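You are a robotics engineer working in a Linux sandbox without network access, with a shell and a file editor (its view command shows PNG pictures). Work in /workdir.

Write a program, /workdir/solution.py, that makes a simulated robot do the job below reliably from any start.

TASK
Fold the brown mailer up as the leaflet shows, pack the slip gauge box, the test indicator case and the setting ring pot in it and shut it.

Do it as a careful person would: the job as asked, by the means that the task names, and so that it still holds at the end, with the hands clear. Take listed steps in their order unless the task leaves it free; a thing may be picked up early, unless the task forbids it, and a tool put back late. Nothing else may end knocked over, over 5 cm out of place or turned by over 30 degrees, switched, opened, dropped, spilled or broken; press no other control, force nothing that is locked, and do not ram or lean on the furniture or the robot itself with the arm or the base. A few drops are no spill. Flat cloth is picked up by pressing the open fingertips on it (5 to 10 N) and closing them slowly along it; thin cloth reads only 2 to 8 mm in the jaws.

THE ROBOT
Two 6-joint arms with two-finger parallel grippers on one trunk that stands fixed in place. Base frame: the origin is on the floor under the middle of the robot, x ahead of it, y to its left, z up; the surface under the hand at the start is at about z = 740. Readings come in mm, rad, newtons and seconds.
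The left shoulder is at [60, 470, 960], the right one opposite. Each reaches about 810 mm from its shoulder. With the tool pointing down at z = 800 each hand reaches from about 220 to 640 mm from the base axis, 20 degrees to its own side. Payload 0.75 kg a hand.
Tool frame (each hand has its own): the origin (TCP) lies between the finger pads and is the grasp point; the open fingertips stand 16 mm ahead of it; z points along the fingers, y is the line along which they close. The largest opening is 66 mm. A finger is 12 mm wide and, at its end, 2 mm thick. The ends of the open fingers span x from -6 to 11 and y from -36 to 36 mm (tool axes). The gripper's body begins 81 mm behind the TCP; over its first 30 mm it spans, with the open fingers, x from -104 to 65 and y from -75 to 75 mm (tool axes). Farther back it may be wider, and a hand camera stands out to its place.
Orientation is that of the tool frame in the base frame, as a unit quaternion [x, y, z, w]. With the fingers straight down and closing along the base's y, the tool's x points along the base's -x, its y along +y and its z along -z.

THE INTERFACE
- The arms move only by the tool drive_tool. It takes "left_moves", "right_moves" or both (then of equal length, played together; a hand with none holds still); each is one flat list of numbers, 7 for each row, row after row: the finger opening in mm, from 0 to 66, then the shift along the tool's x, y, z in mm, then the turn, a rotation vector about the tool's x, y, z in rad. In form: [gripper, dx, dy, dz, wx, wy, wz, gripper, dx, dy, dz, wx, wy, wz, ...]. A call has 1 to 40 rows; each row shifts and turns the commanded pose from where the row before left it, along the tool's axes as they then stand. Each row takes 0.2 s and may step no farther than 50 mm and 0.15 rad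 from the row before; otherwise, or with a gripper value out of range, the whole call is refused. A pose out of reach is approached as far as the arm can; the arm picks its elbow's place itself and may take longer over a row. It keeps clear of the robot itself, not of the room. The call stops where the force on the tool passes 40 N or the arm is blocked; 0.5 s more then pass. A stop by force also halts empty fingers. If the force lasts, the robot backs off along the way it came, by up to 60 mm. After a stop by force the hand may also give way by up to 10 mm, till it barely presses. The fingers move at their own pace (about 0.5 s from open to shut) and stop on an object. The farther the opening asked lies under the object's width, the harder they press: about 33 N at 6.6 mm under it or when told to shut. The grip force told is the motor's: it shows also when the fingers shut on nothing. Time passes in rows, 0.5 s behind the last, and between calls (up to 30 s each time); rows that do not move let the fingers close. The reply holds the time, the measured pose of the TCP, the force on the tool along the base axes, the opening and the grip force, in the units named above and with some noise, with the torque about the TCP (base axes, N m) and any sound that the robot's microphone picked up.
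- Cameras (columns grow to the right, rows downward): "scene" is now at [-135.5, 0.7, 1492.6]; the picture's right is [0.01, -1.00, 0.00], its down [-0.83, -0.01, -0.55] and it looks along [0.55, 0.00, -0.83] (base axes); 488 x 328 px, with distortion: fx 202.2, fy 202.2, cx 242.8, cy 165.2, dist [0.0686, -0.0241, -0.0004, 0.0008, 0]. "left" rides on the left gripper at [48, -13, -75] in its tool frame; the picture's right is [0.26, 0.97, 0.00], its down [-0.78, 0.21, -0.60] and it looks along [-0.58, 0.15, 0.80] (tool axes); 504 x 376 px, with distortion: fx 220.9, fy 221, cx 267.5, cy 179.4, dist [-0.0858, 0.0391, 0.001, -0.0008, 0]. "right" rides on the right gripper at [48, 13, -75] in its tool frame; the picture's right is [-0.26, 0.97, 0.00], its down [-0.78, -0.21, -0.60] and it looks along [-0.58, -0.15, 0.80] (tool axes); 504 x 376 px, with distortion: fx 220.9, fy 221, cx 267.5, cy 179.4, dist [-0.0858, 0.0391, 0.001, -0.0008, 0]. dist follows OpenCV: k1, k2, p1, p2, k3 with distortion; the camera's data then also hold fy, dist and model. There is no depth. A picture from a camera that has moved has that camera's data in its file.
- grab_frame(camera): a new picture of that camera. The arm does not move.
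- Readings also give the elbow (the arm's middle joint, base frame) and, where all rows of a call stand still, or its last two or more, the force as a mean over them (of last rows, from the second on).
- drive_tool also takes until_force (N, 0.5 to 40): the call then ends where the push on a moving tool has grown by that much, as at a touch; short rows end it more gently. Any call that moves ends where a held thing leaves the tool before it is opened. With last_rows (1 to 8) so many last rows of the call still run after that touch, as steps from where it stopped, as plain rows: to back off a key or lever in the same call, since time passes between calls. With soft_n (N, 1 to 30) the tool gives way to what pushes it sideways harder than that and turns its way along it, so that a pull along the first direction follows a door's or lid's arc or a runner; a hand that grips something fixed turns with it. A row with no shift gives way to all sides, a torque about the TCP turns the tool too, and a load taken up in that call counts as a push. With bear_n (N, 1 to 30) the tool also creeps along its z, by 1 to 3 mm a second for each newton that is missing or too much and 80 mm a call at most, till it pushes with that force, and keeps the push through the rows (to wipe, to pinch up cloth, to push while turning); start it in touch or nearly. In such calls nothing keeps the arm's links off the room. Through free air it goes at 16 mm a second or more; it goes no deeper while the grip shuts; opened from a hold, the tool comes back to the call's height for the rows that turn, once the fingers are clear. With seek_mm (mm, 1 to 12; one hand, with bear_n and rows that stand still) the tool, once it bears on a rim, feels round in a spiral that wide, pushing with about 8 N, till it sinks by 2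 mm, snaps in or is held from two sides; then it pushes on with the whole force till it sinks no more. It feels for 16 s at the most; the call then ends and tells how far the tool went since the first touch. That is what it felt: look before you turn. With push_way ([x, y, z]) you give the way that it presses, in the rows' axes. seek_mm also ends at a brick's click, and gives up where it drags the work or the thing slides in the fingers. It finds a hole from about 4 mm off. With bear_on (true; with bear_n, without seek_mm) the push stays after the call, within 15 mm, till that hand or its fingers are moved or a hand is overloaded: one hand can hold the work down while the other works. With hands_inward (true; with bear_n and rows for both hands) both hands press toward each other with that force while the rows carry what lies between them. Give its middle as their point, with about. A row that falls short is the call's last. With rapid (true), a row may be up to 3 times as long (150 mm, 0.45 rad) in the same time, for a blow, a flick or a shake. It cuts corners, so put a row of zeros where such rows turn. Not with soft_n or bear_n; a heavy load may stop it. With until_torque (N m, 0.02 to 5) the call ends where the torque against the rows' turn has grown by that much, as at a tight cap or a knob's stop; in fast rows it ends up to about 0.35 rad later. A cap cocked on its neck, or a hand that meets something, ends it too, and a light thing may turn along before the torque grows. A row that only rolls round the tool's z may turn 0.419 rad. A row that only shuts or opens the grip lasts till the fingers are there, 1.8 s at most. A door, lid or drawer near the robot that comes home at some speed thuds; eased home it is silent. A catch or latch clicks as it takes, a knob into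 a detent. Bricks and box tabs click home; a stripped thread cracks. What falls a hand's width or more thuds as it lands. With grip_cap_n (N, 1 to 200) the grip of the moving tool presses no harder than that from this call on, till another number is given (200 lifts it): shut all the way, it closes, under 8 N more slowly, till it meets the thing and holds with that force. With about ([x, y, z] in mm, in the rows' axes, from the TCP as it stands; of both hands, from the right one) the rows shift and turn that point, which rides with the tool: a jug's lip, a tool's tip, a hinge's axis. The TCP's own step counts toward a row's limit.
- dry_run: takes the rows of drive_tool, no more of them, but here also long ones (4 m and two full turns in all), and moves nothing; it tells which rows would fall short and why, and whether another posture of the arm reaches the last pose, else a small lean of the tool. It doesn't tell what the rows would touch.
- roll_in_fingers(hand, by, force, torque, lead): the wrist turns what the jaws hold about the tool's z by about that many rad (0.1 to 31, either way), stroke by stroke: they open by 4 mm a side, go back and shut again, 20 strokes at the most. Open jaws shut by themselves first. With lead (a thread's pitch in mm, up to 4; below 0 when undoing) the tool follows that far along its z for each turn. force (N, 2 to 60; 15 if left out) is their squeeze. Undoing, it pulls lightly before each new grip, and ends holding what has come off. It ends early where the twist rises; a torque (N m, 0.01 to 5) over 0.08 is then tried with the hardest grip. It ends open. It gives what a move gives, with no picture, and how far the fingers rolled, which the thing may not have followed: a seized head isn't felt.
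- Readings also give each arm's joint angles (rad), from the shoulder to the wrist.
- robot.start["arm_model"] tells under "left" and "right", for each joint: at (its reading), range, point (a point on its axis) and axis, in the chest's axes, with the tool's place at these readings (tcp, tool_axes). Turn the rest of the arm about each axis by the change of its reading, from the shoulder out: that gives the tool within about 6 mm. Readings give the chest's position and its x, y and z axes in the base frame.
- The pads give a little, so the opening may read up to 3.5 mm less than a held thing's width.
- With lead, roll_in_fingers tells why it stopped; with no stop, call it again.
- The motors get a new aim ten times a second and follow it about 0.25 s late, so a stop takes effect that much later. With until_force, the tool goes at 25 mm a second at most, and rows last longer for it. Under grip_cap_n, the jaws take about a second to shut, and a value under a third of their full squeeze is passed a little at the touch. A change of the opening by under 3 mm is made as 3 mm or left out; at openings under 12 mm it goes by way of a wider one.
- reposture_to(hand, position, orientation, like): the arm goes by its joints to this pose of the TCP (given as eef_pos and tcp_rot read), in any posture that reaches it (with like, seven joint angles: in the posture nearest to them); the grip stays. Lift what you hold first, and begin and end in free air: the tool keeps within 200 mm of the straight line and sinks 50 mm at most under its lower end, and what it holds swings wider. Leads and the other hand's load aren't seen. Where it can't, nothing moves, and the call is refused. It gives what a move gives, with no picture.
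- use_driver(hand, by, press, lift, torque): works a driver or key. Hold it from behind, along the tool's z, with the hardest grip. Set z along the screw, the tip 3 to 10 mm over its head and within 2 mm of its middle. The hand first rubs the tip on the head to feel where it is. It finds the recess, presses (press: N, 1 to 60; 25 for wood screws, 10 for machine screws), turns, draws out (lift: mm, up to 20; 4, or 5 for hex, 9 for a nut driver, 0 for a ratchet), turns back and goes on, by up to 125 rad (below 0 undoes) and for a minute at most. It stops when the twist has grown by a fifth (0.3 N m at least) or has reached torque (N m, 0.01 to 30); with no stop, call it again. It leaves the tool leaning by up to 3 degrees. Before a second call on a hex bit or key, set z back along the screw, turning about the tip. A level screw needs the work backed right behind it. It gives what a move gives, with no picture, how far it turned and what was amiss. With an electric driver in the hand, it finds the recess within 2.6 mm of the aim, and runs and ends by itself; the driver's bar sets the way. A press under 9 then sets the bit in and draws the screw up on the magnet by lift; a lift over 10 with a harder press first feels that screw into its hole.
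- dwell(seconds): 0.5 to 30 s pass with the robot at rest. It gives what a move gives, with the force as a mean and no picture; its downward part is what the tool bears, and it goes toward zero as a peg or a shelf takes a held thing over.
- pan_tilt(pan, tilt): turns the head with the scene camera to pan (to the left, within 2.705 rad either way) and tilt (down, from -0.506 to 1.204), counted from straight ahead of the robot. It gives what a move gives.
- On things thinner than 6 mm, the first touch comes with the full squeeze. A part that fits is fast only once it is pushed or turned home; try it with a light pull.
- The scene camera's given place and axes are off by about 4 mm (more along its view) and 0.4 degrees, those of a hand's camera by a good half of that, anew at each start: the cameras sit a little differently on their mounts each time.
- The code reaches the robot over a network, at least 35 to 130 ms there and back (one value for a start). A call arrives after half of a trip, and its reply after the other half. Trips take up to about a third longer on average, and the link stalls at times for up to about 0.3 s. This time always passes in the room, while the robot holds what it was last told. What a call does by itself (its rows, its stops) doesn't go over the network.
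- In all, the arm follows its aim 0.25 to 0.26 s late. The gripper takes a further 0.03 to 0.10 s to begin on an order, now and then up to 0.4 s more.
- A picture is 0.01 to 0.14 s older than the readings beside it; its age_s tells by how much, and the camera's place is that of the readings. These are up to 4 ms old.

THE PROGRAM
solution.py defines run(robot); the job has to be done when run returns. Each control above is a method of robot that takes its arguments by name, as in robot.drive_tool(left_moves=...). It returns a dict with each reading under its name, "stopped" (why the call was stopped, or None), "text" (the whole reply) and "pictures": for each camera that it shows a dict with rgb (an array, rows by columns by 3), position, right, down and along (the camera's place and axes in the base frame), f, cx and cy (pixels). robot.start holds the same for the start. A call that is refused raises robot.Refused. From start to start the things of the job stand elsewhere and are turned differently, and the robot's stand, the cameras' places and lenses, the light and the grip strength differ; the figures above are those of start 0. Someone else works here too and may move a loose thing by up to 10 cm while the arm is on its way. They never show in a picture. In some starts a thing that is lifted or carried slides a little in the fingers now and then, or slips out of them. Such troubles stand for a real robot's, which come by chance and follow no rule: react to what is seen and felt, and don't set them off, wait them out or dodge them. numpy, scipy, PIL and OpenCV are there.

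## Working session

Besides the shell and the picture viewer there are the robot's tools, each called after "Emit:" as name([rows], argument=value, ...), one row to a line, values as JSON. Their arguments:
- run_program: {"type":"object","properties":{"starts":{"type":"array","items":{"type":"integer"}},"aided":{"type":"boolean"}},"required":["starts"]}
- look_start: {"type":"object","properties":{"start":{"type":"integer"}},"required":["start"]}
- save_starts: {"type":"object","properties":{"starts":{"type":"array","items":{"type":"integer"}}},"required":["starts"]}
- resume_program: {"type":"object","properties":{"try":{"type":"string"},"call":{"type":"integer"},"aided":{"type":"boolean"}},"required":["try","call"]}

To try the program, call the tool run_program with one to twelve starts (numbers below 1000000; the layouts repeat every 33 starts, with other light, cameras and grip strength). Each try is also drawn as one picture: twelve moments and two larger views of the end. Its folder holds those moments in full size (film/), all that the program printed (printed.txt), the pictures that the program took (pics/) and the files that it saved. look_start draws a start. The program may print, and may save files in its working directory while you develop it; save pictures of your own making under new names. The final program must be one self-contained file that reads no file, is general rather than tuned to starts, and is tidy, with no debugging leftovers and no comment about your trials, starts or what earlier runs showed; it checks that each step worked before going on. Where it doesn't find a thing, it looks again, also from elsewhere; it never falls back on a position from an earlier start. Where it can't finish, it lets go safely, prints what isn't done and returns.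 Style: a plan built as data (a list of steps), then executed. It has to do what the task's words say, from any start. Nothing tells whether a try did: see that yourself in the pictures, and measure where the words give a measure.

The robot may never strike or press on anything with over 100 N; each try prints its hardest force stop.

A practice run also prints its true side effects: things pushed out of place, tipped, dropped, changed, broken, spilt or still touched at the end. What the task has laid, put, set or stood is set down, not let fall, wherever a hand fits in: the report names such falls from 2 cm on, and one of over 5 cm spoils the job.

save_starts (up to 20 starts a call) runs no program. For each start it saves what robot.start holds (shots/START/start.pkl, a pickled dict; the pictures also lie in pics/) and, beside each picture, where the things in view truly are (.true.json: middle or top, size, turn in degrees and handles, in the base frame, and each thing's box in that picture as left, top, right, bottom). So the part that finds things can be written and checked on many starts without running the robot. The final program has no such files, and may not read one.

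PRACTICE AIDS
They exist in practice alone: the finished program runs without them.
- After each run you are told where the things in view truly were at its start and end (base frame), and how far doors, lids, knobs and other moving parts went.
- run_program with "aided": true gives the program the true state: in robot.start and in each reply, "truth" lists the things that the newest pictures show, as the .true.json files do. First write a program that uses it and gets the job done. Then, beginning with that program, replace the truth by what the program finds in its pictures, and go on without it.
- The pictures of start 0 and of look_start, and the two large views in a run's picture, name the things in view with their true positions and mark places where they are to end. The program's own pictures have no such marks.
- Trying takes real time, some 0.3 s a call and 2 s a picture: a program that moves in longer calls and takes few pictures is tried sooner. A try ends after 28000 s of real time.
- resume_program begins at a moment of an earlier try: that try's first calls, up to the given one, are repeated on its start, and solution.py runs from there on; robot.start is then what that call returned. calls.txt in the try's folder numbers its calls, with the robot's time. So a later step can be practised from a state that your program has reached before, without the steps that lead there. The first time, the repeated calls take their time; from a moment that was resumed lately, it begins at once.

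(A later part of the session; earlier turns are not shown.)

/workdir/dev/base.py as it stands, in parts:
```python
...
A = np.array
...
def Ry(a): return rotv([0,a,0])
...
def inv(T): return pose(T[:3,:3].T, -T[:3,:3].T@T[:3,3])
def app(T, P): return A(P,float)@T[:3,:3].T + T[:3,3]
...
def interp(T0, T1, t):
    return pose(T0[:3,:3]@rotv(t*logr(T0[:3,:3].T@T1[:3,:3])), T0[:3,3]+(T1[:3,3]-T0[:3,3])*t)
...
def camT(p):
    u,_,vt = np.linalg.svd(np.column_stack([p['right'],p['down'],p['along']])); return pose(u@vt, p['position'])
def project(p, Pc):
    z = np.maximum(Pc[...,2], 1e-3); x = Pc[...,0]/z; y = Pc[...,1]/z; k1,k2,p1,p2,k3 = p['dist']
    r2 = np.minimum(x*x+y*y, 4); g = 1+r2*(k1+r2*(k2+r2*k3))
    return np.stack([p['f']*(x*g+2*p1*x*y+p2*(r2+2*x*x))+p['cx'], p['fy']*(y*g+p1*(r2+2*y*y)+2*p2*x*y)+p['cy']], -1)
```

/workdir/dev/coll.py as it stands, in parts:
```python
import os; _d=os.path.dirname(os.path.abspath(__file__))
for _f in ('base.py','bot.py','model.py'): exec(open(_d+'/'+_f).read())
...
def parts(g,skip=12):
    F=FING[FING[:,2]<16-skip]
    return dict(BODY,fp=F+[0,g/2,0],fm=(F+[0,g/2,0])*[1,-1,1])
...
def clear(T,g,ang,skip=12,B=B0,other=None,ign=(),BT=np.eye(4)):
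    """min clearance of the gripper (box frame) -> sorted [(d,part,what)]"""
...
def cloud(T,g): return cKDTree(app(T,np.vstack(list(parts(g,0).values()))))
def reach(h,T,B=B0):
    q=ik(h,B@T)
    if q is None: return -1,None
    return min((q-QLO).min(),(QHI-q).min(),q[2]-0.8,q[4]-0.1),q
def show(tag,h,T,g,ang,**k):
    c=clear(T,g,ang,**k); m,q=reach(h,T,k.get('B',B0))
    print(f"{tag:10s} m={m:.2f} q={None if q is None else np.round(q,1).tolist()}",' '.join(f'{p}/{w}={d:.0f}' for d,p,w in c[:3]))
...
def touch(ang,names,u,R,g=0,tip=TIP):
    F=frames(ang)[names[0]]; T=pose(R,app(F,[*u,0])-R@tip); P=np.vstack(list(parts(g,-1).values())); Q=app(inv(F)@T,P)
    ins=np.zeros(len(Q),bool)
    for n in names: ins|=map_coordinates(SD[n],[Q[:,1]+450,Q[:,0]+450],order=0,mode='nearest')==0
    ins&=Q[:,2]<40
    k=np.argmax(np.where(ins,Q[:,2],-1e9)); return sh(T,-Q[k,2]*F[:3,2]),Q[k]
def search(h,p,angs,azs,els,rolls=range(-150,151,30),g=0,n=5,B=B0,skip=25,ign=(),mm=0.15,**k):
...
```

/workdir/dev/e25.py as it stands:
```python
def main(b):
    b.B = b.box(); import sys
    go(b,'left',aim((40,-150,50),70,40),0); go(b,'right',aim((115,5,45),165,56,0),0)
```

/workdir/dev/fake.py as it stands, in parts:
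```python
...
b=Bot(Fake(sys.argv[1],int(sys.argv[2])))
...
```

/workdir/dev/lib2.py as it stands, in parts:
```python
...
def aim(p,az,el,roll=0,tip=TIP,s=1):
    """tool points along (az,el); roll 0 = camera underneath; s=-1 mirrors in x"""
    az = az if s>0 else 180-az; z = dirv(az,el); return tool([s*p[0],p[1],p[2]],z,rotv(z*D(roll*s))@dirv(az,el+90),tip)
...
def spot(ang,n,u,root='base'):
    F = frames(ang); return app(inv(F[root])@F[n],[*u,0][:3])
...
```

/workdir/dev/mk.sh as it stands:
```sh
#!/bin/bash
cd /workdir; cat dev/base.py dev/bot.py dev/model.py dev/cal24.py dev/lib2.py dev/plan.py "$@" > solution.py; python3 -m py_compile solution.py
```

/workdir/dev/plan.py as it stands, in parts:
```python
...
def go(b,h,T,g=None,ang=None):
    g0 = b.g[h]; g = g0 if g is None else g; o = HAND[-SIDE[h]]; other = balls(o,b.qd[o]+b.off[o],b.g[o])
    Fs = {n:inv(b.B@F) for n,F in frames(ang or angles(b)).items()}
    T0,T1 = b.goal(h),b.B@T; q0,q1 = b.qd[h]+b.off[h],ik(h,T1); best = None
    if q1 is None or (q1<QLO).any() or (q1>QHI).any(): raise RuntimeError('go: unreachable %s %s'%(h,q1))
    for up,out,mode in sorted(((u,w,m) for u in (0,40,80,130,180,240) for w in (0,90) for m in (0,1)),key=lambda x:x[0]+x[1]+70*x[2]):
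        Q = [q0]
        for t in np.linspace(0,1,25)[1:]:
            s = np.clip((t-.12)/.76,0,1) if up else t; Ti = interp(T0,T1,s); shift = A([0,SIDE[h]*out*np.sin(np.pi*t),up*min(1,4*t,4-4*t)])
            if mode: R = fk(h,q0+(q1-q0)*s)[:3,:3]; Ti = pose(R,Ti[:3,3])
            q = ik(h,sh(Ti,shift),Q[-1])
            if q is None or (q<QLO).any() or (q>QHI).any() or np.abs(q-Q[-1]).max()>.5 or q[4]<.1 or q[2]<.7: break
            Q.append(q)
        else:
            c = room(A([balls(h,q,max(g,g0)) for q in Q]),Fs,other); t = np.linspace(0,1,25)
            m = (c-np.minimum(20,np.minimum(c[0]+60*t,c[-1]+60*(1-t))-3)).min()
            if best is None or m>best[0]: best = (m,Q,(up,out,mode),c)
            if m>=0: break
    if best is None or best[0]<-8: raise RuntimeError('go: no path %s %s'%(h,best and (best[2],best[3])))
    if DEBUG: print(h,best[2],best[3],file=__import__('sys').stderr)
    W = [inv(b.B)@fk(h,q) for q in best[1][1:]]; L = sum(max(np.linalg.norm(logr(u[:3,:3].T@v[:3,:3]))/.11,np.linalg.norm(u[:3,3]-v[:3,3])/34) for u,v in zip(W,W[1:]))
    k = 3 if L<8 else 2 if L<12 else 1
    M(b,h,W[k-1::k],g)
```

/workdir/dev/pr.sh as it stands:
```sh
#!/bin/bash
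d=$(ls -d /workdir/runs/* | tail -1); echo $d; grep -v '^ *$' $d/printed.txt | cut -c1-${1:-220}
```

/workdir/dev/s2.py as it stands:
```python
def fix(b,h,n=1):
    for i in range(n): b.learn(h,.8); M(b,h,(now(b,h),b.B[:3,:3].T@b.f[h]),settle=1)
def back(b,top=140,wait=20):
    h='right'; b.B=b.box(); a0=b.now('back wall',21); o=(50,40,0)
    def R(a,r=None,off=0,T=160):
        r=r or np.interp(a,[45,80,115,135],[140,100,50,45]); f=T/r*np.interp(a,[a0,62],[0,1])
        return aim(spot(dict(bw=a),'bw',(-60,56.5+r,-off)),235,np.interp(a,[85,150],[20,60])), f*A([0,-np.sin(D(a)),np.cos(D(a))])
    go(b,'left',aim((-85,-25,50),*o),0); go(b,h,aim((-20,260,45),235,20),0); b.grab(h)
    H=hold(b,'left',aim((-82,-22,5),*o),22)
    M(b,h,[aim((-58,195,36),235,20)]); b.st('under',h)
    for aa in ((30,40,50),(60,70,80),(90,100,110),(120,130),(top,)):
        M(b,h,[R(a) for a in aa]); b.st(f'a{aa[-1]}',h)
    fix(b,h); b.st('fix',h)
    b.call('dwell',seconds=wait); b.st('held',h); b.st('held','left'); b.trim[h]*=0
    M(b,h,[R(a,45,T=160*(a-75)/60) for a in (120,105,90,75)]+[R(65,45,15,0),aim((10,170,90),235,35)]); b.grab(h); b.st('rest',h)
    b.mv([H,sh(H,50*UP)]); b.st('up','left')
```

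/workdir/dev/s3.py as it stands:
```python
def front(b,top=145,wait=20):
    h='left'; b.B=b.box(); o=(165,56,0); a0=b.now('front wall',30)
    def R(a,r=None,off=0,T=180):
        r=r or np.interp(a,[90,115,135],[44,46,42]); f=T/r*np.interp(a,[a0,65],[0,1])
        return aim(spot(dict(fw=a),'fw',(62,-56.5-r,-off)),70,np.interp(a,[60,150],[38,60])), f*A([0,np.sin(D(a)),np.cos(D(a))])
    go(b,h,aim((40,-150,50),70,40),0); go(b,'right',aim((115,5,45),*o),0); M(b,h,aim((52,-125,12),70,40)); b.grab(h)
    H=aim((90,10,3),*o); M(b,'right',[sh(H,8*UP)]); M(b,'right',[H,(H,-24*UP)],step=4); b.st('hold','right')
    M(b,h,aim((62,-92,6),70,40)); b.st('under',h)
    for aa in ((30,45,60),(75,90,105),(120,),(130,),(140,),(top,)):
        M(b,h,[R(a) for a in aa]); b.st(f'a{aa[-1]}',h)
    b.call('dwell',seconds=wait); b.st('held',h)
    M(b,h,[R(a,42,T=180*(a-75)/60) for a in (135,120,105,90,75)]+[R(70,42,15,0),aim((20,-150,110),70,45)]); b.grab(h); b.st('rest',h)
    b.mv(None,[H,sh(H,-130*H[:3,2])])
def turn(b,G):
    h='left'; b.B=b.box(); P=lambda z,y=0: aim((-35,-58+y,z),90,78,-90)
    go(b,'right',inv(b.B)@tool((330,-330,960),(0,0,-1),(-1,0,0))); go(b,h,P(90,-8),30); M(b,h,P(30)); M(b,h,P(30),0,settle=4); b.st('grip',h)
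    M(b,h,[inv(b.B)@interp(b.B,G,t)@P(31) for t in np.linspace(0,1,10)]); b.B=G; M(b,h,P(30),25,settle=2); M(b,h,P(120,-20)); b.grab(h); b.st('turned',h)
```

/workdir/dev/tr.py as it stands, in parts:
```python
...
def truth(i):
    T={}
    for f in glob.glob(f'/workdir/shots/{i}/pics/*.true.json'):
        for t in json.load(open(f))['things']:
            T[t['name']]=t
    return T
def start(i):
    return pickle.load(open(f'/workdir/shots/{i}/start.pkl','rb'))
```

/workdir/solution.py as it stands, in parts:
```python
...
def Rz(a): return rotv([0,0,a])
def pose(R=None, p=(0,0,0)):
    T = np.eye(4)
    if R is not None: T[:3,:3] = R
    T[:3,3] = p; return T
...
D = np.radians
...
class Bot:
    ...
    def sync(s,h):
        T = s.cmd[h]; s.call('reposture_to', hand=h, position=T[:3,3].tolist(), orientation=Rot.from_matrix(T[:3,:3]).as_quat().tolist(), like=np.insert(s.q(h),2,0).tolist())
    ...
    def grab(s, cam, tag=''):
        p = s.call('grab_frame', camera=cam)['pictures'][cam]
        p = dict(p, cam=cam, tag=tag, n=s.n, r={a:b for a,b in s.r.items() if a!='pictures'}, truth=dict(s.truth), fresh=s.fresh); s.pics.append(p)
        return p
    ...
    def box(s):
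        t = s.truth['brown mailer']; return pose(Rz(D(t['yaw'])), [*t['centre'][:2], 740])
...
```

```bash
cd /workdir && sed -i 's/o = HAND\[-SIDE\[h\]\]/o = HAND[SIDE[h]]/' dev/plan.py; dev/mk.sh dev/e25.py; sed -i 's/^DEBUG=0/DEBUG=1/' solution.py; python3 dev/fake.py 042_start24 19
cat > dev/e22.py <<'EOF'
def main(b):
    b.sync('left'); b.sync('right'); b.grab('right'); b.B = b.box()
    front(b); turn(b,pose(Rz(D(-90)),[410,0,740]))
EOF
sed -i "s/def front(b,top=145/def front(b,top=137/; s/(120,),(130,),(140,),(top,)/(120,),(130,),(top,)/" dev/s3.py; dev/mk.sh dev/s2.py dev/s3.py dev/e22.py; python3 dev/fake.py 042_start24 19
```

```text
ok 2 calls []
ok 27 calls []left (0, 0, 0) [33.7 34.  35.  36.6 36.9 36.7 36.5 36.3 35.5 32.7 29.9 27.  24.5 22.8 21.9 21.9 22.7 24.5 27.  30.2 33.7 33.5 33.3 33.1 32.9]
right (180, 0, 0) [ 71.6  95.6  91.9  92.5  93.2 102.2 113.9 105.4  96.8  88.3  79.8  71.5  63.6  56.3  49.7  44.1  40.3  38.6  39.5  25.8  35.3  48.8  45.2  32.1  27.8]
```

Emit:
resume_program(try="042_start24", call=75, aided=true)

```text
start 24: the program ran to its end; ended at 210 s after 27 calls; force stops 0; side effects: none; picture: runs/043_start24/film.png
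truly, at the start (base frame, mm): brown mailer middle [348.0, -96.0, 741.0], turned -87.0 degrees; slip gauge box middle [553.0, 241.0, 754.0], turned -89.0 degrees; brown mailer inside top [352.0, -96.0, 743.0], turned -87.0 degrees; test indicator case middle [473.0, 246.0, 754.0], turned -98.0 degrees; setting ring pot middle [395.0, 250.0, 754.0], turned -93.0 degrees; outgoing tray middle [473.0, 246.0, 747.0], turned -93.0 degrees; red banana plug middle [552.0, 345.0, 746.0], turned -90.0 degrees; red banana plug middle [552.0, 385.0, 746.0], turned -90.0 degrees; yellow banana plug middle [552.0, 430.0, 746.0], turned -90.0 degrees; brown mailer front wall middle [265.0, -99.0, 741.0], turned to 0.0 degrees (shut 90.0, open 0.0); brown mailer left front ear middle [261.0, 20.0, 741.0], turned to -0.0 degrees (shut 90.0, open 0.0); brown mailer left outer wall middle [342.0, 29.0, 741.0], turned to -0.0 degrees (shut 90.0, open 0.0); brown mailer left inner wall middle [340.0, 88.0, 741.0], turned to 0.0 degrees (shut 90.0, open 0.0); brown mailer left wall top middle [341.0, 59.0, 741.0], turned to 0.0 degrees (shut 90.0, open 0.0); brown mailer right front ear middle [272.0, -219.0, 741.0], turned to -0.0 degrees (shut 90.0, open 0.0); brown mailer back wall middle [431.0, -92.0, 741.0], turned to -0.0 degrees (shut 90.0, open 0.0)
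truly, at the end (base frame, mm): brown mailer middle [412.0, -5.0, 741.0], turned -92.0 degrees; brown mailer inside top [416.0, -5.0, 743.0], turned -92.0 degrees; test indicator case middle [467.0, 275.0, 754.0], turned -108.0 degrees; setting ring pot middle [391.0, 293.0, 754.0], turned -103.0 degrees; brown mailer front wall middle [350.0, -2.0, 767.0], turned to 77.1 degrees (shut 90.0, open 0.0); brown mailer left front ear middle [354.0, 117.0, 766.0], turned to -1.1 degrees (shut 90.0, open 0.0); brown mailer tuck flap middle [482.0, -7.0, 919.0], turned to 49.8 degrees (shut 90.0, open 0.0); brown mailer lid middle [487.0, -7.0, 848.0], turned to -0.3 degrees (shut 90.0, open 0.0); brown mailer left lid wing middle [491.0, 99.0, 849.0], turned to -1.2 degrees (shut 90.0, open 0.0); brown mailer left outer wall middle [417.0, 120.0, 742.0], turned to 0.0 degrees (shut 90.0, open 0.0); brown mailer back wall middle [473.0, -7.0, 768.0], turned to 80.5 degrees (shut 90.0, open 0.0); brown mailer right front ear middle [346.0, -122.0, 766.0], turned to -1.1 degrees (shut 90.0, open 0.0); brown mailer left wall top middle [418.0, 150.0, 742.0], turned to 0.1 degrees (shut 90.0, open 0.0); brown mailer left back ear middle [478.0, 113.0, 766.0], turned to -0.8 degrees (shut 90.0, open 0.0); brown mailer left inner wall middle [419.0, 179.0, 742.0], turned to -0.0 degrees (shut 90.0, open 0.0); brown mailer right lid wing middle [484.0, -113.0, 849.0], turned to 0.2 degrees (shut 90.0, open 0.0)
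truly, parts that move: brown mailer front wall turns from 90 (shut) to 0 (open) degrees: 0 at the start, 0 to 136.3 on the way, 77.1 at the end; brown mailer left front ear turns from 90 (shut) to 0 (open) degrees: -0 at the start, -3.6 to -0 on the way, -1.1 at the end; brown mailer left outer wall turns from 90 (shut) to 0 (open) degrees: -0 at the start, -0 to 0.6 on the way, 0 at the end; brown mailer left inner wall turns from 90 (shut) to 0 (open) degrees: 0 at the start, 0 to 0 on the way, -0 at the end; brown mailer left wall top turns from 90 (shut) to 0 (open) degrees: 0 at the start, 0 to 0.2 on the way, 0.1 at the end; brown mailer right front ear turns from 90 (shut) to 0 (open) degrees: -0 at the start, -3.6 to -0 on the way, -1.1 at the end; brown mailer back wall turns from 90 (shut) to 0 (open) degrees: -0 at the start, -0 to 141.2 on the way, 80.5 at the end; brown mailer tuck flap turns from 90 (shut) to 0 (open) degrees: 49.9 at the start, 49.8 to 49.9 on the way, 49.8 at the end
```

```bash
cd /workdir && dev/pr.sh
```

```text
/workdir/runs/043_start24
  9 hold    r [88.  10.1  5.9] e[-2.   0.1  2.9] F[-3.6 -0.1 25.1] g0.0 box[-0.9  0.5] 0 t0 lbe=-0.8 lt=-0.4 fw=30 bw=83 tf=50 rbe=-0.8 
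 10 under   l [ 59.6 -96.1   4.7] e[-2.4 -4.1 -1.3] F[ -0.9 -16.8   8.9] g0.0 box[-0.3  1.4] 0 t0 lt=-0.4 fw=31 bw=83 tf=50 rbe=-0.8 
 11 a60     l [ 61.1 -83.   33.5] e[-0.9 -3.2 -5.3] F[-0.9 -3.1 -6.3] g0.0 box[-0.3  1.4] 0 t0 lt=-0.4 fw=59 bw=83 tf=50 rbe=-0.8 
 12 a105    l [ 61.7 -47.9  43.2] e[-0.3 -1.6 -2.4] F[ 0.6 -7.9  2. ] g0.0 box[-0.3  1.4] 0 t0 lt=-0.4 fw=105 bw=83 tf=50 rbe=-0.8 
 13 a120    l [ 61.8 -36.8  38.5] e[-0.2 -1.5 -2.7] F[ 1.1 -8.1  3.2] g0.0 box[-0.3  1.4] 0 t0 lt=-0.4 fw=121 bw=83 tf=50 rbe=-0.8 
 14 a130    l [ 61.2 -30.1  34.1] e[-0.8 -0.1 -1.3] F[ 1.3 -6.2  3.2] g0.0 box[-0.3  1.4] 0 t0 lt=-0.4 fw=130 bw=83 tf=50 rbe=-0.8 
 15 a137    l [ 61.2 -27.3  31.5] e[-0.8 -0.5  0.3] F[-0.2 -7.3  4.6] g0.0 box[-0.3  1.4] 0 t0 lfe=-1.2 lt=-0.4 fw=135 bw=83 tf=50 rbe=-0.8 rfe=-1.2 
 16 held    l [ 61.4 -26.   31.1] e[-0.6  0.8 -0.2] F[-0.2 -7.1  5. ] g0.0 box[-1.2  1.9] -1 t0 lfe=-3.6 lt=-0.4 fw=136 bw=83 tf=50 rbe=-0.8 rfe=-3.6 
 18 rest    l [  19.4 -148.9  110.1] e[-0.6  1.1  0.1] F[-1.1  3.9 -2.2] g0.0 box[-1.2  1.9] -1 t0 lfe=-1.1 lbe=-0.8 lt=-0.4 fw=81 bw=83 tf=50 rbe=-0.8 rfe=-1.1 
 23 grip    l [-35.5 -56.6  30.6] e[-0.5  1.4  0.6] F[ 0.2 -1.8  0.9] g2.0 box[1.3 6.2] 0 t0 lfe=-1.1 lbe=-0.8 llw=-1.2 lt=-0.4 fw=78 bw=82 tf=50 rfe=-1.1 
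 27 turned  l [-35.4 -78.1 118.8] e[-0.4 -0.1 -1.2] F[ 1.  -0.5 -2.5] g25.0 box[5. 2.] -2 t0 lfe=-1.1 lbe=-0.8 llw=-1.2 lt=-0.3 fw=77 bw=80 tf=50 rfe=-1.1 
```

```bash
cd /workdir
cat > /tmp/c1.py <<'EOF'
exec(open('/workdir/dev/coll.py').read().replace('os.path.dirname(os.path.abspath(__file__))',"'/workdir/dev'"))
B=pose(Rz(D(-90)),[410,0,740])
base=dict(bw=80,tuck=50,fw=78)
done=dict(bw=90,fw=90,tuck=50,rfe=90,rbe=90,row=90,rwt=90,riw=90)
for roll in (0,180):
  for x,az,el in ((-20,15,55),(0,15,55),(-20,25,62),(0,25,62)):
    show(f'H{x,az,el,roll}','left',aim((x,-12,5),az,el,roll),0,base,B=B,skip=25)
    show(f'H2','right',aim((x,-12,5),az,el,roll,s=-1),0,done,B=B,skip=25)
oth=cloud(aim((-20,-12,5),15,55,0),0)
for roll in (0,180,-90,90):
  for n,t in (('rfe',-1),('rbe',1)):
    for e in (0,90,155):
        ang=dict(base,**{n:e}); p=spot(ang,n,(95+38,t*(56.5+15),0)); az=180+t*np.interp(e,[0,90,155],[40,0,-20])
        show(f'{n}{e} r{roll}','right',aim(p,az,50,roll),0,ang,B=B,skip=25,other=oth,ign=(n,))
EOF
python3 /tmp/c1.py
```

```text
H(-20, 15, 55, 0) m=0.24 q=[0.8, 0.7, 1.6, 0.9, 0.3, -1.3] cam/lfe=0 fm/fw=14 rail/fw=16
H2         m=0.24 q=[0.8, 0.7, 1.6, 0.9, 0.3, -1.3] cam/fw=0 rail/lid=0 fp/fw=3
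H(0, 15, 55, 0) m=0.25 q=[0.9, 0.8, 1.6, 0.8, 0.3, -1.2] cam/fw=0 fm/fw=14 rail/fw=16
H2         m=0.25 q=[0.9, 0.8, 1.6, 0.8, 0.3, -1.2] cam/fw=0 rail/lid=0 fp/fw=3
H(-20, 25, 62, 0) m=0.27 q=[0.9, 0.7, 1.6, 0.3, 0.4, -0.5] cam/lfe=2 fm/fw=12 fp/base=20
H2         m=0.27 q=[0.9, 0.7, 1.6, 0.3, 0.4, -0.5] block/tuck=0 fp/fw=2 cam/rwt=2
H(0, 25, 62, 0) m=0.30 q=[0.9, 0.8, 1.5, 0.3, 0.4, -0.4] cam/fw=0 fm/fw=12 fp/base=20
H2         m=0.30 q=[0.9, 0.8, 1.5, 0.3, 0.4, -0.4] block/tuck=0 cam/fw=0 fp/fw=2
H(-20, 15, 55, 180) m=0.23 q=[0.8, 0.7, 1.7, 1.0, 0.3, 1.8] rail/fw=7 fp/fw=8 block/lfe=13
H2         m=0.23 q=[0.8, 0.7, 1.7, 1.0, 0.3, 1.8] fm/fw=0 fp/riw=0 rail/lid=3
H(0, 15, 55, 180) m=0.24 q=[0.9, 0.8, 1.6, 0.9, 0.3, 1.9] block/lfe=1 rail/fw=7 fp/fw=8
H2         m=0.24 q=[0.9, 0.8, 1.6, 0.9, 0.3, 1.9] fm/fw=0 rail/lid=3 fp/riw=9
H(-20, 25, 62, 180) m=0.25 q=[0.9, 0.7, 1.6, 0.4, 0.3, 2.6] fp/fw=4 fm/base=17 rail/fw=18
H2         m=0.25 q=[0.9, 0.7, 1.6, 0.4, 0.3, 2.6] fm/fw=0 fp/riw=2 rail/lid=9
H(0, 25, 62, 180) m=0.28 q=[0.9, 0.8, 1.5, 0.3, 0.4, 2.7] fp/fw=4 block/lfe=14 fm/base=17
H2         m=0.28 q=[0.9, 0.8, 1.5, 0.3, 0.4, 2.7] fm/fw=0 rail/lid=9 fp/base=17
rfe0 r0    m=-0.07 q=[0.9, 0.5, 2.3, 3.1, 0.3, -3.1] fm/riw=29 fp/table=29 cam/table=43
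rfe90 r0   m=0.48 q=[0.6, 0.6, 1.9, 1.3, 0.6, -2.0] rail/rlw=23 fp/fw=30 fm/row=35
rfe155 r0  m=0.49 q=[0.7, 0.7, 1.6, 1.0, 0.8, -2.0] rail/rlw=10 fp/fw=12 fm/fw=25
rbe0 r0    m=0.20 q=[0.4, 1.0, 1.1, 0.7, 1.3, -2.1] block/rlw=13 fm/rlw=16 rail/rlw=21
rbe90 r0   m=0.52 q=[0.6, 0.7, 1.7, 1.1, 0.6, -1.9] rail/rlw=0 block/tuck=17 body/rlw=22
rbe155 r0  m=0.26 q=[0.7, 0.7, 1.7, 1.2, 0.4, -1.7] block/tuck=0 rail/rlw=0 fm/lid=9
rfe0 r180  m=-0.06 q=[0.9, 0.5, 2.3, 3.1, 0.3, 0.0] block/stand=26 fm/table=26 fp/table=26
rfe90 r180 m=0.48 q=[0.6, 0.6, 1.9, 1.3, 0.6, 1.1] rail/rlw=24 fm/row=31 fp/row=31
rfe155 r180 m=0.48 q=[0.7, 0.7, 1.7, 1.0, 0.8, 1.1] rail/rlw=10 fm/fw=12 fp/fw=25
rbe0 r180  m=0.19 q=[0.4, 1.0, 1.0, 0.7, 1.4, 1.0] cam/rlw=0 fm/table=26 fp/table=26
rbe90 r180 m=0.52 q=[0.6, 0.7, 1.7, 1.1, 0.6, 1.2] rail/rlw=8 cam/rlw=22 fp/rlw=23
rbe155 r180 m=0.25 q=[0.7, 0.7, 1.7, 1.3, 0.4, 1.4] rail/rlw=0 cam/lid=10 fp/rlw=10
rfe0 r-90  m=-0.08 q=[0.9, 0.5, 2.3, 3.1, 0.3, 1.6] block/stand=7 fp/table=27 fm/fw=34
rfe90 r-90 m=0.39 q=[0.6, 0.6, 1.9, 1.3, 0.6, 2.7] fm/fw=28 fp/fw=32 cam/rlw=34
rfe155 r-90 m=0.35 q=[0.7, 0.7, 1.7, 1.0, 0.8, 2.7] fm/fw=10 fp/fw=12 cam/rlw=22
rbe0 r-90  m=0.21 q=[0.4, 1.0, 1.1, 0.7, 1.3, 2.6] rail/rlw=0 fm/rlw=21 fp/riw=27
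rbe90 r-90 m=0.26 q=[0.6, 0.7, 1.7, 1.1, 0.6, 2.8] cam/rlw=1 rail/rlw=28 body/rlw=29
rbe155 r-90 m=0.02 q=[0.7, 0.7, 1.7, 1.3, 0.4, 3.0] cam/rlw=0 fm/bw=14 rail/lid=15
rfe0 r90   m=-0.04 q=[0.8, 0.5, 2.3, 3.1, 0.3, -1.5] fm/riw=27 fp/rwt=34 rail/table=42
rfe90 r90  m=0.48 q=[0.6, 0.6, 1.9, 1.3, 0.6, -0.5] block/rlw=20 fm/row=32 fp/fw=34
rfe155 r90 m=0.48 q=[0.7, 0.7, 1.6, 1.0, 0.8, -0.4] block/lid=0 fp/fw=15 fm/fw=17
rbe0 r90   m=0.18 q=[0.4, 1.0, 1.0, 0.7, 1.4, -0.5] rail/rlw=0 fp/rlw=21 fm/table=27
rbe90 r90  m=0.51 q=[0.6, 0.7, 1.7, 1.1, 0.7, -0.3] rail/rlw=13 fp/rlw=17 block/rlw=20
rbe155 r90 m=0.26 q=[0.7, 0.7, 1.7, 1.3, 0.4, -0.1] rail/lid=1 block/rlw=2 fp/lid=7
```

```bash
cd /workdir && cat > /tmp/c1.py <<'EOF'
exec(open('/workdir/dev/coll.py').read().replace('os.path.dirname(os.path.abspath(__file__))',"'/workdir/dev'"))
B=pose(Rz(D(-90)),[410,0,740])
base=dict(bw=82,tuck=50,fw=80,rfe=85,lfe=85,lbe=85)
search('left',(-10,0,5),[dict(base,rbe=85),dict(bw=90,fw=90,tuck=50,lfe=90,lbe=90,low=90,lwt=90,liw=90)],(-10,0,15,30,45,60),(55,62,68,74),rolls=(0,45,-45,135,-135,180,90,-90),B=B,n=8,mm=.15,skip=30)
search('left',(-10,-10,5),[dict(base,rbe=85),dict(bw=90,fw=90,tuck=50,lfe=90,lbe=90,low=90,lwt=90,liw=90)],(-10,0,15,30,45,60),(55,62,68,74),rolls=(0,45,-45,135,-135,180,90,-90),B=B,n=8,mm=.15,skip=30)
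for n,t in (('rfe',-1),('rbe',1)):
  res=[]
  for az in (150,160,170,180,190):
   for el in (38,45,52,60,68):
    for roll in (0,45,90,135,180,-135,-90,-45):
      out=[];qs=[]
      for e in (-10,45,90,148):
        ang=dict(base,**{n:e}); T,c=touch(ang,[n],(95+42,t*(56.5+18)),aim((0,0,0),az,el,roll)[:3,:3])
        m,q=reach('right',T,B)
        if m<.15: break
        qs.append(q)
        out.append((min(x for x in clear(T,0,ang,B=B,skip=20,ign=(n,))),c))
      else:
        if np.abs(np.diff(qs,axis=0)).max()<2: res.append((round(min(o[0][0] for o in out)),az,el,roll,min(o[0] for o in out)[1:],[(int(o[1][0]-95),int(abs(o[1][1])-56)) for o in out]))
  print(n,*sorted(res)[::-1][:8],sep='\n  ')
EOF
python3 /tmp/c1.py
```

```text
left
  (-10, 0, 5)
  (11, 45, 74, 135, 0.37, 'cam/lid')
  (7, 60, 68, 45, 0.39, 'fm/fw')
  (7, 45, 68, -135, 0.42, 'rail/lid')
  (6, 60, 68, -90, 0.4, 'rail/lid')
  (6, 45, 68, 135, 0.42, 'fm/fw')
  (6, 45, 68, 45, 0.41, 'cam/lwt')
  (5, 60, 74, 135, 0.35, 'fm/fw')
  (5, 45, 74, 90, 0.36, 'rail/lid')
left
  (-10, -10, 5)
  (10, 45, 74, 45, 0.38, 'fm/fw')
  (8, 45, 74, -135, 0.39, 'fp/fw')
  (7, 30, 74, 135, 0.39, 'fp/fw')
  (5, 30, 68, 45, 0.43, 'rail/lid')
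  (4, 60, 74, 45, 0.36, 'fm/fw')
  (4, 60, 74, -90, 0.37, 'fp/fw')
  (4, 45, 74, 135, 0.39, 'fm/fw')
  (4, 45, 68, 45, 0.42, 'fm/fw')
rfe
  (15, 190, 52, -90, ('fp', 'fw'), [(50, 34), (51, 35), (46, 18), (39, 20)])
  (15, 190, 45, -90, ('fm', 'fw'), [(51, 34), (50, 29), (46, 19), (39, 20)])
  (15, 190, 38, -90, ('fm', 'fw'), [(50, 37), (44, 19), (46, 19), (39, 20)])
  (15, 180, 68, 0, ('rail', 'rlw'), [(37, 44), (47, 36), (42, 20), (42, 39)])
  (13, 180, 68, 180, ('fm', 'fw'), [(50, 36), (49, 35), (42, 20), (38, 41)])
  (12, 180, 60, 0, ('fp', 'fw'), [(50, 35), (49, 37), (42, 20), (40, 40)])
  (12, 170, 45, 90, ('fm', 'fw'), [(48, 37), (51, 26), (37, 20), (41, 20)])
  (12, 160, 68, -45, ('fp', 'fw'), [(49, 35), (40, 42), (46, 39), (32, 46)])
rbe
  (14, 160, 38, 90, ('rail', 'rlw'), [(50, 33), (50, 29), (46, 19), (38, 20)])
  (9, 160, 45, 90, ('rail', 'rlw'), [(50, 37), (50, 32), (46, 19), (39, 20)])
  (8, 150, 38, 45, ('cam', 'fw'), [(47, 38), (51, 21), (39, 22), (38, 20)])
  (7, 170, 38, 90, ('rail', 'rlw'), [(50, 33), (43, 19), (46, 19), (39, 20)])
  (6, 150, 45, 90, ('fm', 'rfe'), [(51, 34), (51, 35), (45, 19), (38, 20)])
  (5, 160, 38, 45, ('block', 'rlw'), [(51, 34), (49, 19), (39, 22), (39, 20)])
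  (5, 150, 38, 90, ('fm', 'rfe'), [(50, 36), (51, 31), (45, 19), (38, 20)])
  (4, 150, 45, -135, ('rail', 'rlw'), [(47, 36), (49, 19), (38, 22), (42, 22)])
```

```bash
cd /workdir && cat > /tmp/c1.py <<'EOF'
exec(open('/workdir/dev/coll.py').read().replace('os.path.dirname(os.path.abspath(__file__))',"'/workdir/dev'"))
B=pose(Rz(D(-90)),[410,0,740])
done=dict(bw=90,fw=90,tuck=50,lfe=90,lbe=90,low=90,lwt=90,liw=90,rfe=90,rbe=90)
def W(x,z,lean,g,tilt=10,y=-3):
    R=Ry(D(lean))@aim((0,0,0),90,90-tilt,180)[:3,:3]; tip=A([3,np.sign(-R[0,1])*g/2,16]); return pose(R,A([x,y,z])-R@tip)
cl=[]
for x,z,lean,g,a in ((195,8,40,0,(18,0,0)),(165,70,30,10,(45,0,0)),(100,93,15,40,(90,0,0)),(62,57,10,55,(90,90,0)),(66,27,5,55,(90,90,45)),(89,15,0,10,(90,90,90))):
    T=W(x,z,lean,g); show(f'{x},{z}','right',T,g,dict(done,row=a[0],rwt=a[1],riw=a[2]),B=B,ign=('riw','rwt','row')); cl.append(app(T,np.vstack(list(parts(g,0).values()))))
oth=cKDTree(np.vstack(cl))
for p in ((-20,-8,5),(-35,-8,5),(-35,-16,5)):
  search('left',p,[done],(-10,0,15,30,45,60),(62,68,74,80),rolls=(0,45,-45,135,-135,180,90,-90),B=B,n=6,mm=.15,skip=30,other=oth)
EOF
python3 /tmp/c1.py
```

```text
195,8      m=0.43 q=[0.4, 0.6, 2.1, 1.7, 0.5, 2.1] fp/table=12 fm/table=18 rail/table=28
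165,70     m=0.08 q=[0.6, 0.4, 2.0, 0.9, 0.4, 3.0] fm/rlw=64 cam/rlw=67 fp/table=72
100,93     m=0.55 q=[0.8, 0.4, 1.7, 0.1, 0.6, -2.4] rail/tuck=19 fm/tuck=32 cam/tuck=33
62,57      m=0.60 q=[0.8, 0.6, 1.6, -0.0, 0.7, -2.3] cam/tuck=0 body/tuck=15 rail/tuck=20
66,27      m=0.55 q=[0.9, 0.7, 1.6, -0.1, 0.7, -2.2] cam/lid=12 body/tuck=20 fm/fw=25
89,15      m=0.49 q=[0.9, 0.7, 1.5, -0.2, 0.8, -2.1] fp/rfe=3 fm/rfe=5 cam/lid=12
left
  (-20, -8, 5)
  (4, 45, 68, -135, 0.41, 'cam/other')
  (4, 30, 62, -135, 0.23, 'fp/liw')
  (3, 30, 62, 45, 0.24, 'cam/lwt')
  (3, 15, 68, 90, 0.44, 'rail/other')
  (2, 45, 74, 135, 0.41, 'rail/other')
  (2, 45, 74, -135, 0.41, 'cam/other')
left
  (-35, -8, 5)
  (8, 45, 74, -135, 0.44, 'rail/llw')
  (4, 45, 68, -135, 0.37, 'fp/fw')
  (4, 30, 62, 45, 0.22, 'fm/fw')
  (4, 15, 68, 90, 0.45, 'cam/lid')
  (3, 60, 74, -90, 0.43, 'rail/lid')
  (3, 30, 68, 45, 0.39, 'block/other')
left
  (-35, -16, 5)
  (6, 0, 68, 90, 0.41, 'body/tuck')
  (5, 45, 80, -135, 0.41, 'cam/other')
  (5, 0, 74, 90, 0.42, 'body/tuck')
  (3, 45, 74, -135, 0.46, 'fp/fw')
  (3, 30, 74, 45, 0.45, 'block/other')
  (2, 45, 74, 45, 0.45, 'block/other')
```

```bash
cd /workdir && cat > /tmp/c1.py <<'EOF'
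exec(open('/workdir/dev/coll.py').read().replace('os.path.dirname(os.path.abspath(__file__))',"'/workdir/dev'"))
B=pose(Rz(D(-90)),[410,0,740])
done=dict(bw=90,fw=90,tuck=50,lfe=90,lbe=90,low=90,lwt=90,liw=90,rfe=90,rbe=90)
def W(x,z,lean,tilt,g,y=0):
    R=Ry(D(lean))@aim((0,0,0),90,90-tilt,0)[:3,:3]; tip=A([3,np.sign(-R[0,1])*g/2,16]); return pose(R,A([x,y,z])-R@tip)
cl=[]
for x,z,lean,tilt,g,a in ((195,8,42,0,0,(18,0,0)),(165,70,30,0,10,(45,0,0)),(100,93,15,0,40,(90,0,0)),(72,84,10,5,50,(90,45,0)),(62,57,5,18,55,(90,90,0)),(66,27,0,25,55,(90,90,45)),(89,15,0,25,10,(90,90,90))):
    T=W(x,z,lean,tilt,g); show(f'{x},{z}','right',T,g,dict(done,row=a[0],rwt=a[1],riw=a[2]),B=B,ign=('riw','rwt','row'),skip=30); cl.append(app(T,np.vstack(list(parts(g,0).values()))))
oth=cKDTree(np.vstack(cl))
for p in ((-35,0,5),(-50,0,5),(-50,10,5),(-40,10,5)):
  search('left',p,[done],(30,45,60,75,90),(62,68,74),rolls=(0,45,-45,135,-135,180,90,-90),B=B,n=4,mm=.15,skip=30,other=oth)
EOF
python3 /tmp/c1.py
```

```text
195,8      m=0.59 q=[0.4, 0.6, 2.0, 1.3, 0.7, -0.8] fm/table=21 rail/table=30 fp/table=32
165,70     m=0.59 q=[0.5, 0.5, 1.9, 0.8, 0.7, -0.1] fp/rlw=50 rail/rlw=53 fm/rlw=71
100,93     m=0.69 q=[0.7, 0.5, 1.6, 0.3, 0.9, 0.5] rail/tuck=7 fp/tuck=13 fm/rlw=37
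72,84      m=0.65 q=[0.8, 0.6, 1.5, 0.1, 0.9, 0.8] rail/tuck=0 fp/tuck=1 body/tuck=17
62,57      m=0.61 q=[0.9, 0.6, 1.6, -0.3, 0.7, 1.1] block/tuck=0 rail/tuck=19 body/tuck=23
66,27      m=0.56 q=[1.0, 0.7, 1.6, -0.6, 0.7, 1.4] block/tuck=0 fp/fw=25 fm/rfe=26
89,15      m=0.53 q=[1.0, 0.7, 1.6, -0.6, 0.7, 1.4] block/tuck=0 fm/rfe=4 fp/rfe=6
left
  (-35, 0, 5)
  (6, 45, 68, 135, 0.39, 'rail/other')
  (6, 45, 68, -135, 0.38, 'fp/liw')
  (5, 60, 68, -90, 0.45, 'fp/liw')
  (4, 30, 68, 90, 0.4, 'cam/lid')
left
  (-50, 0, 5)
  (7, 90, 74, -90, 0.32, 'cam/other')
  (7, 90, 68, -90, 0.16, 'cam/other')
  (4, 45, 74, 135, 0.46, 'fm/liw')
  (3, 45, 74, 90, 0.46, 'fm/liw')
left
  (-50, 10, 5)
  (7, 90, 68, -90, 0.19, 'cam/other')
  (3, 90, 74, -135, 0.26, 'rail/other')
  (3, 90, 62, -45, 0.41, 'rail/other')
  (3, 60, 68, 135, 0.43, 'fm/liw')
left
  (-40, 10, 5)
  (7, 45, 68, 135, 0.39, 'fm/liw')
  (5, 75, 62, -90, 0.27, 'fp/liw')
  (3, 90, 68, -90, 0.2, 'cam/other')
  (3, 45, 68, 90, 0.4, 'rail/lid')
```

```bash
cd /workdir
cat /tmp/top.py | head -50; cat dev/tr.py
```

```text
import sys; sys.path.insert(0,'/workdir/dev')
from tr import *; from base import *
ims=[]
for i in range(33):
    p=start(i)['pictures']['scene']; Tc=inv(camT(p))
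    X,Y=np.meshgrid(np.arange(950,150,-4.),np.arange(750,-750,-4.),indexing='ij')
    uv=project(p,app(Tc,np.stack([X,Y,X*0+740],-1))).astype(np.float32)
    im=cv2.remap(np.ascontiguousarray(p['rgb'][...,::-1]),uv[...,0],uv[...,1],cv2.INTER_CUBIC)
    for x in (240,400,560,720): cv2.line(im,(0,(950-x)//4),(6,(950-x)//4),(0,255,255))
    cv2.drawMarker(im,(187,(950-400)//4),(0,0,255),0,8)
    cv2.putText(im,str(i),(8,14),0,0.5,(0,255,255),1); ims.append(im)
ims+= [ims[0]*0]*3
cv2.imwrite('/tmp/m.png',np.vstack([np.hstack(ims[i:i+4]) for i in range(0,36,4)]))
import json,glob,pickle,numpy as np
def truth(i):
    T={}
    for f in glob.glob(f'/workdir/shots/{i}/pics/*.true.json'):
        for t in json.load(open(f))['things']:
            T[t['name']]=t
    return T
def start(i):
    return pickle.load(open(f'/workdir/shots/{i}/start.pkl','rb'))
```

```bash
cd /workdir && python3 - <<'EOF'
import sys; sys.path.insert(0,'/workdir/dev')
from tr import *; from base import *
ims=[]
for i in range(33):
    p=start(i)['pictures']['scene']; Tc=inv(camT(p))
    X,Y=np.meshgrid(np.arange(860,180,-4.),np.arange(680,-600,-4.),indexing='ij')
    uv=project(p,app(Tc,np.stack([X,Y,X*0+740],-1))).astype(np.float32)
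    im=cv2.remap(np.ascontiguousarray(p['rgb'][...,::-1]),uv[...,0],uv[...,1],cv2.INTER_CUBIC)
    cv2.drawMarker(im,(170,(860-400)//4),(0,0,255),0,8)
    cv2.putText(im,str(i),(8,14),0,0.5,(0,255,255),1); ims.append(im)
    T=truth(i); m=T['brown mailer']; t=T['outgoing tray']
    oth=[(n.split()[-1],*np.round(v.get('centre',[0,0])[:2]).astype(int).tolist()) for n,v in T.items() if not any(k in n for k in ('mailer','tray','slip','indicator','pot'))]
    print(i,np.round(m['centre'][:2]),m['yaw'],'tray',np.round(t['centre'][:2]),t['yaw'],oth[:3])
ims+= [ims[0]*0]*2
cv2.imwrite('/tmp/m.png',np.vstack([np.hstack(ims[i:i+5]) for i in range(0,35,5)]))
EOF
```

```text
0 [ 403. -262.] -102.0 tray [440. 142.] 0.0 []Traceback (most recent call last):
  File "<stdin>", line 11, in <module>
KeyError: 'outgoing tray'
```

View /tmp/m.png

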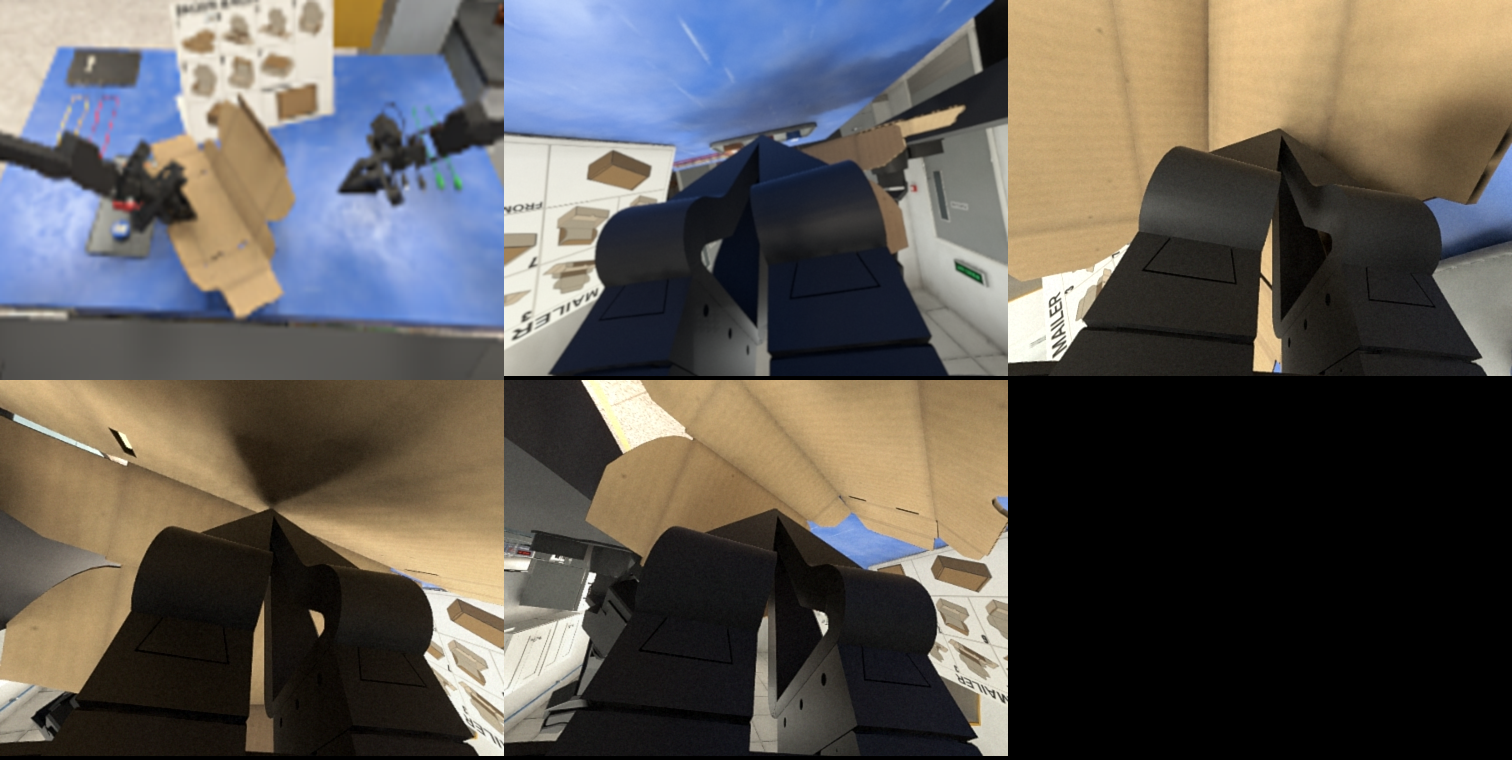

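```bash
cd /workdir && python3 - <<'EOF'
import sys; sys.path.insert(0,'/workdir/dev')
from tr import *; from base import *
ims=[]
for i in range(33):
    p=start(i)['pictures']['scene']; Tc=inv(camT(p))
    X,Y=np.meshgrid(np.arange(860,180,-4.),np.arange(680,-600,-4.),indexing='ij')
    uv=project(p,app(Tc,np.stack([X,Y,X*0+740],-1))).astype(np.float32)
    im=cv2.remap(np.ascontiguousarray(p['rgb'][...,::-1]),uv[...,0],uv[...,1],cv2.INTER_CUBIC)
    cv2.drawMarker(im,(170,(860-400)//4),(0,0,255),0,8)
    cv2.putText(im,str(i),(8,14),0,0.5,(0,255,255),1); ims.append(im)
    T=truth(i); m=T['brown mailer']; t=T.get('outgoing tray') or T.get('test indicator case')
    print(i,*np.round(m['centre'][:2]).astype(int),int(m['yaw']),'T',*(t and [*np.round(t['centre'][:2]).astype(int),int(t['yaw'])] or []),end=' | ')
ims+= [ims[0]*0]*2
cv2.imwrite('/tmp/m.png',np.vstack([np.hstack(ims[i:i+5]) for i in range(0,35,5)]))
EOF
```

```text
0 403 -262 -102 T 440 142 0 | 1 305 -253 -70 T 444 86 -103 | 2 398 -346 -82 T 499 58 -107 | 3 360 -369 -96 T 446 7 -94 | 4 387 -242 -88 T 487 37 -93 | 5 403 -304 -82 T 475 61 88 | 6 312 -312 -107 T 358 19 -95 | 7 361 -150 -81 T 487 136 -100 | 8 432 -245 -132 T 382 180 173 | 9 352 -125 -106 T 474 218 -95 | 10 396 -139 -88 T 483 175 92 | 11 460 -292 -176 T 420 42 -88 | 12 368 -233 -105 T 410 133 -86 | 13 417 -262 -79 T 384 94 -157 | 14 339 -64 -86 T 502 211 79 | 15 479 -287 -108 T 436 94 20 | 16 321 -134 -90 T 411 172 -81 | 17 426 -152 -106 T 405 133 -91 | 18 430 -258 -90 T 445 90 -88 | 19 340 -209 -82 T 503 135 -100 | 20 463 -187 -122 T 427 141 -31 | 21 348 -287 -95 T 471 62 -95 | 22 364 -213 -79 T 508 134 91 | 23 366 -157 -60 T 466 155 -97 | 24 348 -96 -87 T 473 246 -93 | 25 436 -322 -70 T 395 46 -93 | 26 358 -87 -54 T 499 226 82 | 27 369 -233 -105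 T 379 61 -86 | 28 389 -111 -93 T 437 250 164 | 29 360 -80 -70 T 472 211 -109 | 30 394 -284 -77 T 430 151 -84 | 31 471 -247 129 T 533 52 90 | 32 353 -146 -138 T 497 111 -108 | 
```

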